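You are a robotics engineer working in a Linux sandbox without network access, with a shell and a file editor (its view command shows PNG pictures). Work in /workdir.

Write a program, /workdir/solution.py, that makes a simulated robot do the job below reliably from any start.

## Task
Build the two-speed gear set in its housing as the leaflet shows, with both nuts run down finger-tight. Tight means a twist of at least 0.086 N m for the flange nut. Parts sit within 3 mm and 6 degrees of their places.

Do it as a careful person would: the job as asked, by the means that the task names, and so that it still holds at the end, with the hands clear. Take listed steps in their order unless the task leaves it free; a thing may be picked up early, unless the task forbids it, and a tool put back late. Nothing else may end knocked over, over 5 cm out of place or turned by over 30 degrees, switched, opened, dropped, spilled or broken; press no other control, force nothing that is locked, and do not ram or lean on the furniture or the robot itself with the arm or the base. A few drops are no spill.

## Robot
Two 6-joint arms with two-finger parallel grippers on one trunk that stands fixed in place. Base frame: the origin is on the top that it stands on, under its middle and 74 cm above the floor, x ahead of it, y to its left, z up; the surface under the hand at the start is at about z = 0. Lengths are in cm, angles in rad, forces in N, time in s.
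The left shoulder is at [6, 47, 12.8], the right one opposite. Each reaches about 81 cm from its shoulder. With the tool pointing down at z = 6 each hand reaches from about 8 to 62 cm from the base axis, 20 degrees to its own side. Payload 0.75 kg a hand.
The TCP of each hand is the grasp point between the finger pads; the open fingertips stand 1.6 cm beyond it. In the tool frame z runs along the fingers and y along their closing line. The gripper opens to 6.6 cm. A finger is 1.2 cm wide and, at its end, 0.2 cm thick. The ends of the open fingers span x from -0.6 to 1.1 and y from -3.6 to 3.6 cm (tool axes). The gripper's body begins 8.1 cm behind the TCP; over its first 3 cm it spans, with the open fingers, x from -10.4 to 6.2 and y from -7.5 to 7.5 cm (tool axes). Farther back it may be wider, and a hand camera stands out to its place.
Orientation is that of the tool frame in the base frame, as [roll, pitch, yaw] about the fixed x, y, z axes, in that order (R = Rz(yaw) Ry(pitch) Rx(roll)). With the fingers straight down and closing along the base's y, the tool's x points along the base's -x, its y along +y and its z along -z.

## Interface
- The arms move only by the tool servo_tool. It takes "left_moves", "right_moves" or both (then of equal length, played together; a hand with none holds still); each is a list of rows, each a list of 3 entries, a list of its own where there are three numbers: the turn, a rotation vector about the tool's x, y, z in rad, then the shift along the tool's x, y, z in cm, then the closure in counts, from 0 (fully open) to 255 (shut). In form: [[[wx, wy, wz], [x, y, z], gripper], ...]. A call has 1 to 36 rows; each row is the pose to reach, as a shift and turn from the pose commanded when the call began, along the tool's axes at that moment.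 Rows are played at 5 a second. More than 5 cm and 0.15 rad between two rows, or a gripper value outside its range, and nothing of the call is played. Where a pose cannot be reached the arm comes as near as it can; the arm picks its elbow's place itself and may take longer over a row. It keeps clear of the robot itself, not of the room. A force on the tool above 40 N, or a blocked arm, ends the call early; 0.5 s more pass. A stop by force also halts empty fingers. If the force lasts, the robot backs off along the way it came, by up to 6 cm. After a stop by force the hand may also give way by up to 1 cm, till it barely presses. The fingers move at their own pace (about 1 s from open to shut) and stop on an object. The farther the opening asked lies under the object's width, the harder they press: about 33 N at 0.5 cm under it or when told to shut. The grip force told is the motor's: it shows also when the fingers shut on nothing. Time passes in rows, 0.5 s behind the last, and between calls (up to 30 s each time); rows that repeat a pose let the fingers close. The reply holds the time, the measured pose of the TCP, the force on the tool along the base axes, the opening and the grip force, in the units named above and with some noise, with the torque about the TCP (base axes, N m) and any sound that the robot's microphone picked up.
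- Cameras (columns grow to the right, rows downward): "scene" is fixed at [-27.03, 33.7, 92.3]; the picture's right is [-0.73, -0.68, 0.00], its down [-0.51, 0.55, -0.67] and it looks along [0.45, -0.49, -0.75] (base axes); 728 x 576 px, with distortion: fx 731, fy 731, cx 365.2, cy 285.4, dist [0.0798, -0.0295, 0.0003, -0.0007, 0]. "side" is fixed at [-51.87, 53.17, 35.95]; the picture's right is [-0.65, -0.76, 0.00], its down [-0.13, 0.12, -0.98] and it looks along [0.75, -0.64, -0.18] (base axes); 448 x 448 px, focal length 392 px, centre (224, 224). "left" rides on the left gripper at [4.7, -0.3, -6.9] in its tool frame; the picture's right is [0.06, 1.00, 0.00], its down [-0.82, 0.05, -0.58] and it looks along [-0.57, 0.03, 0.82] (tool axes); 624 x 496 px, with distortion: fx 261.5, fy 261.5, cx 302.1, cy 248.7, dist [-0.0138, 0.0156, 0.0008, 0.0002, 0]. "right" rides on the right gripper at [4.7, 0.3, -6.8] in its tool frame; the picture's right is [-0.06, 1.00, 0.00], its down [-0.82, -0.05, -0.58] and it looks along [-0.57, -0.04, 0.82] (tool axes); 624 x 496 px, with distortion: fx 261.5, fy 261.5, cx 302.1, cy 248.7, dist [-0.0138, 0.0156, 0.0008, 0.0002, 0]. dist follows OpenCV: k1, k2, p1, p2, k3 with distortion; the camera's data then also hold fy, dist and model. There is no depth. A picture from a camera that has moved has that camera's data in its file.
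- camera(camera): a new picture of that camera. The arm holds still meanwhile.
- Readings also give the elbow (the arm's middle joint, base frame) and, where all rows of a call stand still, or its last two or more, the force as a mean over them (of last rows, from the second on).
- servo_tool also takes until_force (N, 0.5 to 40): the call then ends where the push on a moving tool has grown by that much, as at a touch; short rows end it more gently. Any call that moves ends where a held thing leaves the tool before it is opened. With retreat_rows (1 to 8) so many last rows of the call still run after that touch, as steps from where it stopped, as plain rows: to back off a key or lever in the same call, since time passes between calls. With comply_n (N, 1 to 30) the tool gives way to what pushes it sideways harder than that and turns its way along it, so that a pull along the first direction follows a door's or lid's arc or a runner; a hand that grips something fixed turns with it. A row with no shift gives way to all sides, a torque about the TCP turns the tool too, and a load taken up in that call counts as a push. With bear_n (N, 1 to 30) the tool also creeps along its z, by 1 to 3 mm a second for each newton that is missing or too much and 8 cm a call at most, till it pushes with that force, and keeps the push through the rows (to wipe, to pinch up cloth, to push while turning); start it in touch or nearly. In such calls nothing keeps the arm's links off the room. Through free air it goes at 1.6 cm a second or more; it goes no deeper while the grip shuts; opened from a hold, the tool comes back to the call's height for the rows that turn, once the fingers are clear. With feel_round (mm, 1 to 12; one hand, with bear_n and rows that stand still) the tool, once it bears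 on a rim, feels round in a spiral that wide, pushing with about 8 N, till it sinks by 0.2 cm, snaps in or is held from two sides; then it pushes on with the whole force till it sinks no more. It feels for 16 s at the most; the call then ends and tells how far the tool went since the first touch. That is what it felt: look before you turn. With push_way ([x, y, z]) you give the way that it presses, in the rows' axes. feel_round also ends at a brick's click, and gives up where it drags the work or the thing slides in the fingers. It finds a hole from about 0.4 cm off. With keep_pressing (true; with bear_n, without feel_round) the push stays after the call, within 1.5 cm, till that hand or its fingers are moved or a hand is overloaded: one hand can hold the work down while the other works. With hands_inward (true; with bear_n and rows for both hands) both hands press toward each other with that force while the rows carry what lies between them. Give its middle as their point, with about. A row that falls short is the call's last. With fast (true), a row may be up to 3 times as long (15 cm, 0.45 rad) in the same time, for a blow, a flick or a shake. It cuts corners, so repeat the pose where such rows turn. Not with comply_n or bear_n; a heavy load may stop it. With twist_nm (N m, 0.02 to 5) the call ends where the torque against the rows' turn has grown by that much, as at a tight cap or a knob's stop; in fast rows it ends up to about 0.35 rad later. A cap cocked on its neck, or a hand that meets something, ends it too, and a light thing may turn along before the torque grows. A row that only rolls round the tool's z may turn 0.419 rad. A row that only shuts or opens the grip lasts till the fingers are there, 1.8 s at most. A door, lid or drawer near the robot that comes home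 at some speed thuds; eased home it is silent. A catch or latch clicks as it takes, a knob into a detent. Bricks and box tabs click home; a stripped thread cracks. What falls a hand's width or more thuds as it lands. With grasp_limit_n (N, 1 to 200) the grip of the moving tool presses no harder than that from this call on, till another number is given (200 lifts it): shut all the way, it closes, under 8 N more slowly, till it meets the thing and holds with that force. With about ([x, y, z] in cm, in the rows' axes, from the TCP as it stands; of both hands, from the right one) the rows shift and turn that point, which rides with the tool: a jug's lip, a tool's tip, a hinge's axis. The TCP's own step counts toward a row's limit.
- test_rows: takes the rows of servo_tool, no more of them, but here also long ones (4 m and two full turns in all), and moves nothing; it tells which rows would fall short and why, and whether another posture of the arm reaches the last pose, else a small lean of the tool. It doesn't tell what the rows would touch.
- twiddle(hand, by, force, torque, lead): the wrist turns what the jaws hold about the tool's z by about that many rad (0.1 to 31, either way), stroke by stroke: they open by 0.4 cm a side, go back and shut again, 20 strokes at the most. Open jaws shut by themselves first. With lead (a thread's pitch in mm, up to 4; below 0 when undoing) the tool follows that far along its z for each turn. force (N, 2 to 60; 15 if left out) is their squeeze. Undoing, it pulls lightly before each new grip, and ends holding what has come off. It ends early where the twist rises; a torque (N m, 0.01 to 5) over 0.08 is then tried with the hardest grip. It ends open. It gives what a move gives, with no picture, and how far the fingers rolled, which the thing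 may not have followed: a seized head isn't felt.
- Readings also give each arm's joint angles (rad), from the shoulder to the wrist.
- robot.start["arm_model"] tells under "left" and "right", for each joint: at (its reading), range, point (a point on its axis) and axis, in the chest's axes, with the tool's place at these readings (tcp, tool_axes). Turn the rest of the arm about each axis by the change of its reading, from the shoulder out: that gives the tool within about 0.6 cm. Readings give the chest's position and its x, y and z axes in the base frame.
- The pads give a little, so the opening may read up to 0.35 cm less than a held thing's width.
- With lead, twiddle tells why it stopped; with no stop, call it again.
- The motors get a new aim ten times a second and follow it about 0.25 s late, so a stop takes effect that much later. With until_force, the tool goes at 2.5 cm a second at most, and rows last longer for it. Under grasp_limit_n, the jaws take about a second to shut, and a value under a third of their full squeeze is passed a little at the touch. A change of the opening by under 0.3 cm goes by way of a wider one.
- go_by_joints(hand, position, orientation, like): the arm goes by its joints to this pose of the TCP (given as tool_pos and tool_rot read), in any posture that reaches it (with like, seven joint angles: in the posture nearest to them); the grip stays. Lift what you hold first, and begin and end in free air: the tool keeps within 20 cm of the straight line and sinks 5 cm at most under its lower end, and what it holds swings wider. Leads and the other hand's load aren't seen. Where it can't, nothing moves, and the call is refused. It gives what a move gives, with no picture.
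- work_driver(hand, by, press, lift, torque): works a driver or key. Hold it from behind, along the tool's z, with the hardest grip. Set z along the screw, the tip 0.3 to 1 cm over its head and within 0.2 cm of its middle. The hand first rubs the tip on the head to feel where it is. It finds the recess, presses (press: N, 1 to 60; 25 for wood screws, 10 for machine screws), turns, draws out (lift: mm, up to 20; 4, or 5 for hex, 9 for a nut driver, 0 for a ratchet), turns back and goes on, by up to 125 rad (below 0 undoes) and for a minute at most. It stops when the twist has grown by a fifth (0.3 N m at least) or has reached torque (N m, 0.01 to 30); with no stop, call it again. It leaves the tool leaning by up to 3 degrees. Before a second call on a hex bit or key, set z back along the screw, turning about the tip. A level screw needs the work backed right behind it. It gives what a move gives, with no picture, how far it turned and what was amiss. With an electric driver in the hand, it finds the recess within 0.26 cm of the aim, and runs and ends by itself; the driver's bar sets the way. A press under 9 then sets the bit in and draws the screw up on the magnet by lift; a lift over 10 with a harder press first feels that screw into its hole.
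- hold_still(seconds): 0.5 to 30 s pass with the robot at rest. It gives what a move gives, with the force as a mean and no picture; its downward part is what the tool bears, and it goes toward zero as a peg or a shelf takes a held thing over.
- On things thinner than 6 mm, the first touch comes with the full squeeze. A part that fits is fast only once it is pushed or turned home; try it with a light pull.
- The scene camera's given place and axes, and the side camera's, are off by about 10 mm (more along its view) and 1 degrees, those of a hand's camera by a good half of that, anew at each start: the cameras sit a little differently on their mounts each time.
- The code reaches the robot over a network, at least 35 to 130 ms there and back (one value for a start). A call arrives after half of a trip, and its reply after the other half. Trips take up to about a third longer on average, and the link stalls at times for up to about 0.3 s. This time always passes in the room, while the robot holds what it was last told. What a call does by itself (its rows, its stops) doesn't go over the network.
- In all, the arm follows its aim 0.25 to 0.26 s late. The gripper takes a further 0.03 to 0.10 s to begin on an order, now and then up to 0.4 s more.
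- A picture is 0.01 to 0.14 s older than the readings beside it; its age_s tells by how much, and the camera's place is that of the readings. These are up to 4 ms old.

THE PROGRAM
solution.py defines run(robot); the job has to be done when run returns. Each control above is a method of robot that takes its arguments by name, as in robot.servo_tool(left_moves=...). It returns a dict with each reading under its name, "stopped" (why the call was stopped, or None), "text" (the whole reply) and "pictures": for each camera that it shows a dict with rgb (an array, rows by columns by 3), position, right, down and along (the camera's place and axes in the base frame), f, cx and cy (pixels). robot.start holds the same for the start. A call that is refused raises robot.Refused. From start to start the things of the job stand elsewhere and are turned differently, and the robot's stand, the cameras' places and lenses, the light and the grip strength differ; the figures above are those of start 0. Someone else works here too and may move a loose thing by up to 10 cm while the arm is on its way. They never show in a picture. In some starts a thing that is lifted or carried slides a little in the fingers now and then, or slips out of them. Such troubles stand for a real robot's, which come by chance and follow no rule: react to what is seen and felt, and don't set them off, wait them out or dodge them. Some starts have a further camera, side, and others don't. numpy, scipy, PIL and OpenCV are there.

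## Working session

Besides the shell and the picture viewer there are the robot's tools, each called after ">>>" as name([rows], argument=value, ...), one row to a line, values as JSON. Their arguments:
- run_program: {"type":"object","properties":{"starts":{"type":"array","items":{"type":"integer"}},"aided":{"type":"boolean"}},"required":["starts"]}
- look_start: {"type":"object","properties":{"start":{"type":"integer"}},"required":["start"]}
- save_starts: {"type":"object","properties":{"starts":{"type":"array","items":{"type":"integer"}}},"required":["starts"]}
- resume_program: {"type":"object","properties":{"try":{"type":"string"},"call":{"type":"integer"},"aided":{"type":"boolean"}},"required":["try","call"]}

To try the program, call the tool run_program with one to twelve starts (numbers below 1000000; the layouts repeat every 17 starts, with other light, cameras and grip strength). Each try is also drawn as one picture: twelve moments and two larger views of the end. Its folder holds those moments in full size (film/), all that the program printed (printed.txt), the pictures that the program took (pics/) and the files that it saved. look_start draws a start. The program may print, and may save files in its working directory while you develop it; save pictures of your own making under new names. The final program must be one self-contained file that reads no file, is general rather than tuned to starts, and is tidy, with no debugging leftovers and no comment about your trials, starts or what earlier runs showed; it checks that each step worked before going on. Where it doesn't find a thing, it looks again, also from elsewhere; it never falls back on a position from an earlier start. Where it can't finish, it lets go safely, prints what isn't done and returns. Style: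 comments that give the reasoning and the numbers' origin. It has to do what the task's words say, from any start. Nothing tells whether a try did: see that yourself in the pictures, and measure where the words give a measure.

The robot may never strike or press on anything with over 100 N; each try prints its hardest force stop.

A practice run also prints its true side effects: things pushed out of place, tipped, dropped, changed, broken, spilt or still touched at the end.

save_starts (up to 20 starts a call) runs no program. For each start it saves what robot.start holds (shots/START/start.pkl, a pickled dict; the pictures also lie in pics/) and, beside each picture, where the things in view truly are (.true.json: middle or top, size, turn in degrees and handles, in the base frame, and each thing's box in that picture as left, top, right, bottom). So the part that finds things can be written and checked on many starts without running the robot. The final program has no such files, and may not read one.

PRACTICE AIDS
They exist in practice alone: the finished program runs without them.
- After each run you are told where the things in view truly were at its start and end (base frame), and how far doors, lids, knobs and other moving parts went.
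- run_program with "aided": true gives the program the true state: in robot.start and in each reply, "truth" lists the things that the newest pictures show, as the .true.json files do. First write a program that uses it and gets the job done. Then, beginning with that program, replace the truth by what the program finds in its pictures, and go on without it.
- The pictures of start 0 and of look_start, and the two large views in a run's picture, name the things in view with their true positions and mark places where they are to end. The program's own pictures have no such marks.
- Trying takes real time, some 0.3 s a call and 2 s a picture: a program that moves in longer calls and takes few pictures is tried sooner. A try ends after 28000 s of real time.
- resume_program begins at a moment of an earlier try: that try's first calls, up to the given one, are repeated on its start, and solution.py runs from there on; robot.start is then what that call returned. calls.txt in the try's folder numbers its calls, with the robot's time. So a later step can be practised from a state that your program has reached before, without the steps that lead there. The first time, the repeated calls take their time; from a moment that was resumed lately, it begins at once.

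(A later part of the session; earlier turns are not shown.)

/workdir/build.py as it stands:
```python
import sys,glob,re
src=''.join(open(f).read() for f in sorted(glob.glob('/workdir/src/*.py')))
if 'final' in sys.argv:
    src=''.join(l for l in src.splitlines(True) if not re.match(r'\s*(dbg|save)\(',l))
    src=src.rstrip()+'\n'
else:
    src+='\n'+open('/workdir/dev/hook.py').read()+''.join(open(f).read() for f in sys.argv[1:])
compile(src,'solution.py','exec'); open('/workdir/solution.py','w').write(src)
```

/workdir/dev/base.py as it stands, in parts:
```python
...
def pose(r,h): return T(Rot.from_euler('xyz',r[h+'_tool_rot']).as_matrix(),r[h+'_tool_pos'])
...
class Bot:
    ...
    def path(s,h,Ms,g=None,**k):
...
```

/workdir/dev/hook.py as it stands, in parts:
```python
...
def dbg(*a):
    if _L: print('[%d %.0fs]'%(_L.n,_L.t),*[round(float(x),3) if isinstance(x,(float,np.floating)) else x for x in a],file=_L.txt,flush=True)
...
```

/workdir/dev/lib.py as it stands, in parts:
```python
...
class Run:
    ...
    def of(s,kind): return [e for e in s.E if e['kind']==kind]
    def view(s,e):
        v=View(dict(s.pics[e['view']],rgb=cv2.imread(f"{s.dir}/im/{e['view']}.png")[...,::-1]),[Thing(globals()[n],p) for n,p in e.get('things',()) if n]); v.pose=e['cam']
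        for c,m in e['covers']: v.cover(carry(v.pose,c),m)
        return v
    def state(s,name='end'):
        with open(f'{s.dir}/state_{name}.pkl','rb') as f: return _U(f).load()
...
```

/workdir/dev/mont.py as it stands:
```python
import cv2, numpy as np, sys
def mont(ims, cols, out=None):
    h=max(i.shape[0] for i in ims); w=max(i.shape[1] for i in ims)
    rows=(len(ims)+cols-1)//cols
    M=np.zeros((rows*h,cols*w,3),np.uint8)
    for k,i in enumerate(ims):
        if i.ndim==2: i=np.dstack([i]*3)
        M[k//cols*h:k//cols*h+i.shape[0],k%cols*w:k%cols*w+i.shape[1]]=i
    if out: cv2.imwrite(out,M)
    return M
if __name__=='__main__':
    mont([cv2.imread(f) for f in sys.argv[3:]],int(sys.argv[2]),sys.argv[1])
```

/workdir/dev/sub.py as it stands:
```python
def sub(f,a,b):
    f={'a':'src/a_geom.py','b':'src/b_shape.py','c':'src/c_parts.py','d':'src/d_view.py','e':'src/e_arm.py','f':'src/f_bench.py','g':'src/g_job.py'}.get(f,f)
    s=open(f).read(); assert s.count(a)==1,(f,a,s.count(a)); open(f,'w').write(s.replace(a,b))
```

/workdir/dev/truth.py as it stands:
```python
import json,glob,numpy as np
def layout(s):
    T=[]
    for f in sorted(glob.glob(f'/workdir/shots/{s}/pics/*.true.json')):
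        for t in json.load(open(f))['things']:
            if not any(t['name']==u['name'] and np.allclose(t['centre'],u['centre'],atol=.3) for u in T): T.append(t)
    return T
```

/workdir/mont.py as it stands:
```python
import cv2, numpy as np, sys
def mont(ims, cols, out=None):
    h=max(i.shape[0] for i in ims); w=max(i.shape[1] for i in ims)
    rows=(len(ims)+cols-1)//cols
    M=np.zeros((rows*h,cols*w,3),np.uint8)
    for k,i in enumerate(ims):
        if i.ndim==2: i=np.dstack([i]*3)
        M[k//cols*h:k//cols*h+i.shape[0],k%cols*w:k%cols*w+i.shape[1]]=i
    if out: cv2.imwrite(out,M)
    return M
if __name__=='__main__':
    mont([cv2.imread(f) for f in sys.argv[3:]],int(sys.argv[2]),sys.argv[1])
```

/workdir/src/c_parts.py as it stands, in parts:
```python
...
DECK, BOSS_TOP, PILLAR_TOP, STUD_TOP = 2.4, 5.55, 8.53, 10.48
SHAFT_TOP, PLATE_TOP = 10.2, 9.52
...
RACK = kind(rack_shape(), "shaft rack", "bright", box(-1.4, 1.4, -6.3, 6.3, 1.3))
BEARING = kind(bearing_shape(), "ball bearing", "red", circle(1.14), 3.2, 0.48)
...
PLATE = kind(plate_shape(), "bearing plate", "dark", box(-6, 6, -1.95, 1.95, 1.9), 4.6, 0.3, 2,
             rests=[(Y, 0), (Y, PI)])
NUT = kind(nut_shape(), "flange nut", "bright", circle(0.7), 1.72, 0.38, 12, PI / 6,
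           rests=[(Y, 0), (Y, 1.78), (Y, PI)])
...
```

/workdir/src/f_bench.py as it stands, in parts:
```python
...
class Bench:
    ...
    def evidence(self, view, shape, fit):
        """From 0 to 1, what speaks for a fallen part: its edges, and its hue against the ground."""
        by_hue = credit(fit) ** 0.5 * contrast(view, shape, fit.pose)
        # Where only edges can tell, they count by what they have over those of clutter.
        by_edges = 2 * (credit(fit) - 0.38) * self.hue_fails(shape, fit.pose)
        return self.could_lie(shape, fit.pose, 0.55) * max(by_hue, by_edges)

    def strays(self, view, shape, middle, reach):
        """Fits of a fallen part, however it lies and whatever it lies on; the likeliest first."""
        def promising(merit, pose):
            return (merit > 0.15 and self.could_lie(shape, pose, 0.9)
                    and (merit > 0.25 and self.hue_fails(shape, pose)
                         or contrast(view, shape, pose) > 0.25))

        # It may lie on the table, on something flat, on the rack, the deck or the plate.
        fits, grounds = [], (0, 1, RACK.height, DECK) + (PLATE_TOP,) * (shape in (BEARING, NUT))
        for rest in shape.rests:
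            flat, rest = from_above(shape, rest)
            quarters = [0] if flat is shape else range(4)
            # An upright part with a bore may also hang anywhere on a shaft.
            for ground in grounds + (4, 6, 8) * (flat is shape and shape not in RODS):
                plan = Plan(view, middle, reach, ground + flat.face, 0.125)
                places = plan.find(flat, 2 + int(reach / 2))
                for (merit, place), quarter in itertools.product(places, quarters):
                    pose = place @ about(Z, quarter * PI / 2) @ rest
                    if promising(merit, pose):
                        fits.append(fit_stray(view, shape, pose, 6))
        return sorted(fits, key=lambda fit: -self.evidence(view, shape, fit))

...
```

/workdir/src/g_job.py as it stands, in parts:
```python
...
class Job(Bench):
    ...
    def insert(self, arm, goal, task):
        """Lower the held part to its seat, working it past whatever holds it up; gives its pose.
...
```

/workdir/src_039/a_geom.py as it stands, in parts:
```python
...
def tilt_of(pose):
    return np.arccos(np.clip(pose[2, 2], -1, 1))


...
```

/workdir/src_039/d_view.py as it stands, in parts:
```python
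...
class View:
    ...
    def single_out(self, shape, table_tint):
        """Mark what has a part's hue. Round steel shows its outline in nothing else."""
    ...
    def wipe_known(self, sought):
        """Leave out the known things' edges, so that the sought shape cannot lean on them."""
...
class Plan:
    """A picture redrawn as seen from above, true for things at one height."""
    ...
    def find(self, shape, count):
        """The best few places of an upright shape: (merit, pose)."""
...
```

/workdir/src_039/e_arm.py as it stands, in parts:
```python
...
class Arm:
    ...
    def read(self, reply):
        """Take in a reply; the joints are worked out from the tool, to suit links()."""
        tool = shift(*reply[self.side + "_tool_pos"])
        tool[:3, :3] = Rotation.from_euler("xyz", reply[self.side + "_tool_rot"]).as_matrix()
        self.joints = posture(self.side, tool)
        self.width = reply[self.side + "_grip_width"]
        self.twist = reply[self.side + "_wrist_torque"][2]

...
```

```bash
cd /workdir && cp -r src src_049 && python - <<'E'
exec(open('dev/sub.py').read())
sub('f','''        # It may lie on the table, on something flat, on the rack, the deck or the plate.
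        fits, grounds = [], (0, 1, RACK.height, DECK) + (PLATE_TOP,) * (shape in (BEARING, NUT))
''','''        # It may lie on the table, on something flat, on the rack or on the deck. The plate may also
        # lie on the shafts, and what is fitted after it on the plate.
        tops = {PLATE: (SHAFT_TOP,), BEARING: (PLATE_TOP,), NUT: (PLATE_TOP,)}
        fits, grounds = [], (0, 1, RACK.height, DECK) + tops.get(shape, ())
''')
sub('f','''                plan = Plan(view, middle, reach, ground + flat.face, 0.125)
''','''                plan = Plan(view, middle, reach, ground + flat.face, 0.125 * (1 + (shape is PLATE)))
''')
E
cat dev/hook.py; cat t.py | head -40; grep -h "TROUBLE the bearing plate is not in" runs/04[5-8]*/dbg.txt -H | cut -c1-200; nproc
```

```text
# ---- development hooks (not part of the final file) ----
import pickle as _pk, time as _time, traceback as _tb, sys as _sys, io as _io, os as _os, glob as _glob
np.set_printoptions(precision=2,suppress=True,linewidth=190)
_SH={k:v for k,v in list(globals().items()) if isinstance(v,Shape)}
_CL={k:v for k,v in list(globals().items()) if isinstance(v,type) and v.__module__==Shape.__module__}
_NM={id(v):k for k,v in {**_SH,**_CL}.items()}
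class _P(_pk.Pickler):
    def persistent_id(s,o): return 'robot' if isinstance(o,_Log) else 'view' if isinstance(o,View) else _NM.get(id(o))
class _U(_pk.Unpickler):
    def persistent_load(s,k): return _L if k=='robot' else None if k=='view' else globals()[k]
_L=None
def _stack(): 
    f=_sys._getframe(2); o=[]
    while f and f.f_code.co_name not in('run',):
        if not f.f_code.co_name.startswith(('_','<')): o.append(f.f_code.co_name)
        f=f.f_back
    return o[::-1]
def _rec(kind,**k):
    if _L: _pk.dump(dict(k,kind=kind,call=_L.n,t=_L.t,stack=_stack()),_L.f); _L.f.flush()
def dbg(*a):
    if _L: print('[%d %.0fs]'%(_L.n,_L.t),*[round(float(x),3) if isinstance(x,(float,np.floating)) else x for x in a],file=_L.txt,flush=True)
class _Log:
    def __init__(s,robot):
        s.r=robot; s.start=robot.start; s.Refused=robot.Refused; s.f=open('rec.pkl','wb'); s.txt=open('dbg.txt','w'); s.n=0; s.t=0; s.truth=None; _os.makedirs('im',exist_ok=True)
    def __getattr__(s,n):
        def _f(**k):
            r=getattr(s.r,n)(**k); s.n+=1; s.t=r.get('time_s',s.t); q=dict(r); q['pictures']={}
            if r.get('truth'): s.truth=r['truth']
            for c,p in r.get('pictures',{}).items():
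                p['id']='%d_%s'%(s.n,c); cv2.imwrite('im/%s.png'%p['id'],p['rgb'][...,::-1]); q['pictures'][c]=dict(p,rgb=None)
            _rec('call',name=n,args=k,reply=q)
            if n!='camera':
                x=[l for l in r['text'].split('\n') if l.strip() and not l.startswith(('left_','right_','chest','time_s')) and 'joints allow' not in l and 'stops so far' not in l]
                if r['stopped'] or x: dbg('   >>',n,x or r['stopped'])
            return r
        return _f
def _wrap(cls,name,after):
    f=getattr(cls,name)
    def _g(s,*a,**k):
        r=f(s,*a,**k); after(s,r,*a,**k); return r
    setattr(cls,name,_g)
def _v(s,r,p,things=()): s.id=p.get('id'); s.covers=[]
_wrap(View,'__init__',_v)
_wrap(View,'cover',lambda s,r,c,margin=4: s.covers.append((carry(inv(s.pose),c),margin)))
def _fit(s,r,shape,pose,spread,reaches=(5,3,2,1.5),expected=None,**k):
    _rec('fit',view=s.id,cam=s.pose,shape=_NM.get(id(shape)),pose=pose,spread=spread,reaches=reaches,expected=expected,fit=tuple(r),things=[(_NM.get(id(t.shape)),t.pose) for t in s.things],covers=list(s.covers))
_wrap(View,'fit',_fit)
def _look(s,v,*a,**k): _rec('look',view=v.id,cam=v.pose,side=s.side,joints=s.joints,tool=s.tool,covers=list(v.covers),width=s.width)
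_wrap(Arm,'look',_look)
def _play(s,r,aims,**k): _rec('play',side=s.side,aim=aims[-1],n=len(aims),joints=s.joints,tool=s.tool,ok=r)
_wrap(Arm,'play',_play)
def save(o,name='end'):
    with open('state_%s.pkl'%name,'wb') as f: _P(f).dump(o)
    dbg('STATE',name)
def load(run,name):
    with open(_glob.glob('/workdir/runs/%s*/state_%s.pkl'%(run,name))[0],'rb') as f: return _U(f).load()
_run=run
def run(robot):
    global _L
    _L=_Log(robot); t=_time.time()
    try: (globals().get('dev_run') or _run)(_L)
    except Exception as e: m=' > '.join('%s:%d'%(f.name,f.lineno) for f in _tb.extract_tb(e.__traceback__))+' '+repr(e); print(m); dbg('EXC',m)
    print('calls',_L.n,'sim',_L.t,'real',round(_time.time()-t),'cpu',round(_time.process_time()))
def truth_near(goal,r=1.5,name=''):
    return ['%s %s z%s tilt%s yaw%s'%(t['name'],t['centre'][:2],t['foot_top_z'],t['tilt'],t['yaw']) for t in (_L.truth or []) if norm(np.array(t['centre'][:2])-goal[:2,3])<r and name in t['name']]
def resume(robot,run,k):
    job=load(run,k)
    for arm in job.arms: arm.view=View(robot.camera(camera=arm.side)['pictures'][arm.side])
    return job
def truth_off(pose,shape):
    c=carry(pose,{'shift fork':[-2.3,0,1.2],'bearing plate':[0,-1.15,.5]}.get(shape.name,[0,0,{'shaft':8.2,' rail':6.8}.get(shape.name[-5:],round(shape.height+.01,1))/2]))
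    T=[t for t in (_L.truth or []) if shape.name in t['name']]
    if not T: return ''
    t=min(T,key=lambda t:norm(c-t['centre']))
    return 'ERR %s tilt%s yaw%.0f'%(np.round((c-t['centre'])*10,1),t['tilt'],wrap(np.degrees(yaw_of(pose))-t['yaw'],360/shape.fold) if shape.fold else 0)
import sys,re; sys.path.insert(0,'dev')
exec(open('dev/lib.py').read())
for pat in ['029','030','031','032','036','037','038','039']:
  for d in sorted(glob.glob(f'runs/{pat}*')):
    if not os.path.exists(d+'/dbg.txt'): continue
    L=open(d+'/dbg.txt').read().split('\n')
    I=[i for i,l in enumerate(L) if 'left the tool' in l]
    if not I: continue
    R=Run(os.path.basename(d)); P={e['call']:e for e in R.of('play')}; H=R.state(0).housing.pose[:2,3]
    for i in I:
        n=int(L[i][1:].split()[0]); st=[l for l in L[:i] if ' STEP ' in l or 'RELAY' in l][-1]
        e=P.get(n)
        if not e: continue
        p=e['tool'][:3,3]; T=re.findall(r"'([a-z ]+) \[([-\d.]+), ([-\d.]+)\] z\[([-\d.]+), [-\d.]+\] tilt(\d+)",' '.join(L[i:i+3]))
        T=sorted(T,key=lambda t:norm(p[:2]-[float(t[1]),float(t[2])]))[:1]
        print(R.name,n,e['stack'][-4:-2],'z%.0f'%p[2],'rel',(p[:2]-H).round(),[(t[0],(np.array(t[1:3],float)-H).round().tolist(),t[3],t[4]) for t in T])
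runs/048_start150/dbg.txt:[493 1452s] TROUBLE the bearing plate is not in the fingers ['bearing plate [56.9, -40.1] z[0.0, 1.0] tilt0 yaw5.0']
runs/048_start151/dbg.txt:[309 519s] TROUBLE the bearing plate is not in the fingers ['bearing plate [38.6, -15.8] z[-0.4, 2.3] tilt10 yaw8.0']
runs/048_start152/dbg.txt:[318 551s] TROUBLE the bearing plate is not in the fingers ['bearing plate [40.7, -3.8] z[-0.5, 2.7] tilt168 yaw-97.0']
runs/048_start153/dbg.txt:[381 756s] TROUBLE the bearing plate is not in the fingers ['bearing plate [38.1, -21.8] z[0.0, 3.3] tilt20 yaw-124.0']
runs/048_start153/dbg.txt:[393 839s] TROUBLE the bearing plate is not in the fingers ['bearing plate [38.1, -21.7] z[0.0, 3.3] tilt20 yaw-125.0']
runs/048_start154/dbg.txt:[314 543s] TROUBLE the bearing plate is not in the fingers ['bearing plate [33.4, 1.8] z[0.0, 2.7] tilt13 yaw-89.0']
runs/048_start155/dbg.txt:[335 569s] TROUBLE the bearing plate is not in the fingers ['bearing plate [25.4, -11.6] z[10.0, 11.6] tilt2 yaw-102.0']
runs/048_start156/dbg.txt:[338 668s] TROUBLE the bearing plate is not in the fingers ['bearing plate [33.6, -1.0] z[0.0, 2.8] tilt15 yaw-87.0']
runs/048_start156/dbg.txt:[356 757s] TROUBLE the bearing plate is not in the fingers ['bearing plate [34.0, -1.1] z[0.0, 2.7] tilt15 yaw-88.0']
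runs/048_start156/dbg.txt:[376 850s] TROUBLE the bearing plate is not in the fingers ['bearing plate [34.5, -1.0] z[0.0, 2.6] tilt14 yaw-88.0']
runs/048_start157/dbg.txt:[304 527s] TROUBLE the bearing plate is not in the fingers ['bearing plate [43.9, 4.6] z[0.0, 1.0] tilt180 yaw-91.0']
runs/048_start158/dbg.txt:[307 544s] TROUBLE the bearing plate is not in the fingers ['bearing plate [45.8, -5.6] z[-0.5, 2.4] tilt169 yaw-54.0']
runs/048_start159/dbg.txt:[308 525s] TROUBLE the bearing plate is not in the fingers ['bearing plate [29.3, -16.3] z[5.7, 12.6] tilt22 yaw-79.0']
2
```

```bash
cd /workdir && cat > t3.py <<'E'
import sys,re; sys.path.insert(0,'dev')
exec(open('dev/lib.py').read())
for s in sys.argv[1:]:
    R=Run('048_start'+s); L=open(R.dir+'/dbg.txt').read().split('\n'); job=R.state(12)
    job.loose=[t for t in job.loose if t.shape is not PLATE]
    S=[l for l in L if ' strays ' in l and 'bearing plate' in l][:3]
    looks={e['call']:e for e in R.of('look')}
    for l in S:
        n=int(l[1:].split()[0]); e=looks[n]; v=R.view(e); v.things=list(job.things)
        arm=[a for a in job.arms if a.side==e['side']][0]
        v.single_out(PLATE,arm.table_tint); v.wipe_known(PLATE); t=time.process_time()
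        fits=job.strays(v,PLATE,e['tool'][:3,3],18)
        old=re.sub(r'\s+|array','',l.split('strays')[1])
        print(s,n,'%.1fs'%(time.process_time()-t),[(round(float(job.evidence(v,PLATE,f)),2),f.pose[:3,3].round(1).tolist(),round(float(tilt_of(f.pose)),2)) for f in fits[:1]],'OLD',old[:38],old[old.find("'bear")+13:])
E
(OMP_NUM_THREADS=1 python t3.py 150 151 152 153 154 > /tmp/a.txt 2>&1 &  OMP_NUM_THREADS=1 python t3.py 155 156 157 158 159 > /tmp/b.txt 2>&1; wait); cat /tmp/a.txt /tmp/b.txt
```

```text
150 496 16.5s [(0.23, [19.6, -2.3, 3.6], 2.46)] OLD [(0.22,([18.89,-2.01,3.36]),2.48),(0.2 [56.9,-40.1]z[0.0,1.0]tilt0yaw5.0']
150 498 14.2s [(0.14, [35.7, -12.7, 2.4], 0.0)] OLD [(0.15,([35.9,-7.83,3.41]),3.14),(0.15 [56.9,-40.1]z[0.0,1.0]tilt0yaw5.0']
151 312 17.4s [(0.69, [39.3, -14.5, 0.4], 0.17)] OLD [(0.6,([39.35,-14.58,0.03]),0.01),(0.5 [38.6,-15.8]z[-0.4,2.3]tilt10yaw8.0']
152 321 16.9s [(0.44, [40.1, -3.6, 1.8], 2.93)] OLD [(0.45,([40.11,-3.55,1.76]),2.93),(0.4 [40.7,-3.8]z[-0.5,2.7]tilt168yaw-97.0']
152 325 17.8s [(0.49, [40.0, -3.5, 1.9], 2.92)] OLD [(0.47,([40.02,-3.56,1.93]),3.13),(0.4 [40.7,-3.8]z[-0.5,2.7]tilt168yaw-97.0']
152 330 15.2s [(0.46, [40.1, -3.6, 1.8], 2.92)] OLD [(0.17,([24.52,-6.06,3.4]),3.14),(0.15 [40.7,-3.8]z[-0.5,2.7]tilt168yaw-97.0']
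153 384 16.5s [(0.65, [39.4, -22.2, 0.8], 0.34)] OLD [(0.65,([39.44,-22.21,0.76]),0.34),(0. [38.1,-21.8]z[0.0,3.3]tilt20yaw-124.0']
153 396 16.9s [(0.69, [39.4, -22.1, 0.8], 0.34)] OLD [(0.7,([39.42,-22.11,0.82]),0.35),(0.6 [38.1,-21.7]z[0.0,3.3]tilt20yaw-125.0']
154 317 16.7s [(0.33, [34.4, 1.9, 0.5], 0.24)] OLD [(0.33,([34.28,1.68,0.81]),0.27),(0.33 [33.4,1.8]z[0.0,2.7]tilt13yaw-89.0']
155 338 16.1s [(0.61, [26.4, -11.6, 10.4], 0.04)] OLD [(0.21,([22.41,-20.22,3.41]),3.14),(0. [25.4,-11.6]z[10.0,11.6]tilt2yaw-102.0']
155 340 16.9s [(0.76, [26.4, -11.7, 10.3], 0.02)] OLD [(0.16,([30.52,-11.73,5.97]),0.0),(0.1 [25.4,-11.6]z[10.0,11.6]tilt2yaw-102.0']
155 343 17.8s [(0.48, [26.5, -11.6, 10.3], 0.02)] OLD [(0.18,([16.66,-15.73,2.81]),3.14),(0. [25.4,-11.6]z[10.0,11.6]tilt2yaw-102.0']
156 341 17.4s [(0.38, [34.2, -1.1, 0.5], 0.28)] OLD [(0.38,([34.24,-1.05,0.54]),0.28),(0.3 [33.6,-1.0]z[0.0,2.8]tilt15yaw-87.0']
156 359 14.2s [(0.44, [34.7, -1.2, 0.5], 0.26)] OLD [(0.44,([34.65,-1.18,0.49]),0.26),(0.4 [34.0,-1.1]z[0.0,2.7]tilt15yaw-88.0']
156 379 15.6s [(0.68, [35.1, -1.1, 0.5], 0.24)] OLD [(0.68,([35.09,-1.12,0.52]),0.24),(0.6 [34.5,-1.0]z[0.0,2.6]tilt14yaw-88.0']
157 307 18.8s [(0.62, [42.9, 4.7, 1.0], 3.14)] OLD [(0.62,([42.89,4.66,0.97]),3.14),(0.47 [43.9,4.6]z[0.0,1.0]tilt180yaw-91.0']
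158 310 17.5s [(0.46, [45.3, -6.3, 1.6], 2.97)] OLD [(0.46,([45.34,-6.27,1.58]),2.97),(0.4 [45.8,-5.6]z[-0.5,2.4]tilt169yaw-54.0']
159 311 14.3s [(0.42, [30.4, -15.7, 9.0], 0.44)] OLD [(0.38,([30.49,-15.71,8.82]),0.42),(0. [29.2,-16.2]z[5.4,12.8]tilt23yaw-80.0']
159 315 16.5s [(0.19, [40.6, -11.4, 11.2], 3.14)] OLD [(0.27,([30.49,-15.68,9.03]),0.39),(0. [29.2,-16.2]z[5.4,12.8]tilt23yaw-80.0']
159 320 14.5s [(0.19, [23.7, -12.9, 11.2], 3.14)] OLD [(0.16,([21.21,-17.42,3.39]),3.14),(0. [29.2,-16.2]z[5.4,12.8]tilt23yaw-80.0']
```

```bash
cd /workdir && python build.py && tail -5 solution.py | cut -c1-100
```

```text
    c=carry(pose,{'shift fork':[-2.3,0,1.2],'bearing plate':[0,-1.15,.5]}.get(shape.name,[0,0,{'shaf
    T=[t for t in (_L.truth or []) if shape.name in t['name']]
    if not T: return ''
    t=min(T,key=lambda t:norm(c-t['centre']))
    return 'ERR %s tilt%s yaw%.0f'%(np.round((c-t['centre'])*10,1),t['tilt'],wrap(np.degrees(yaw_of(
```

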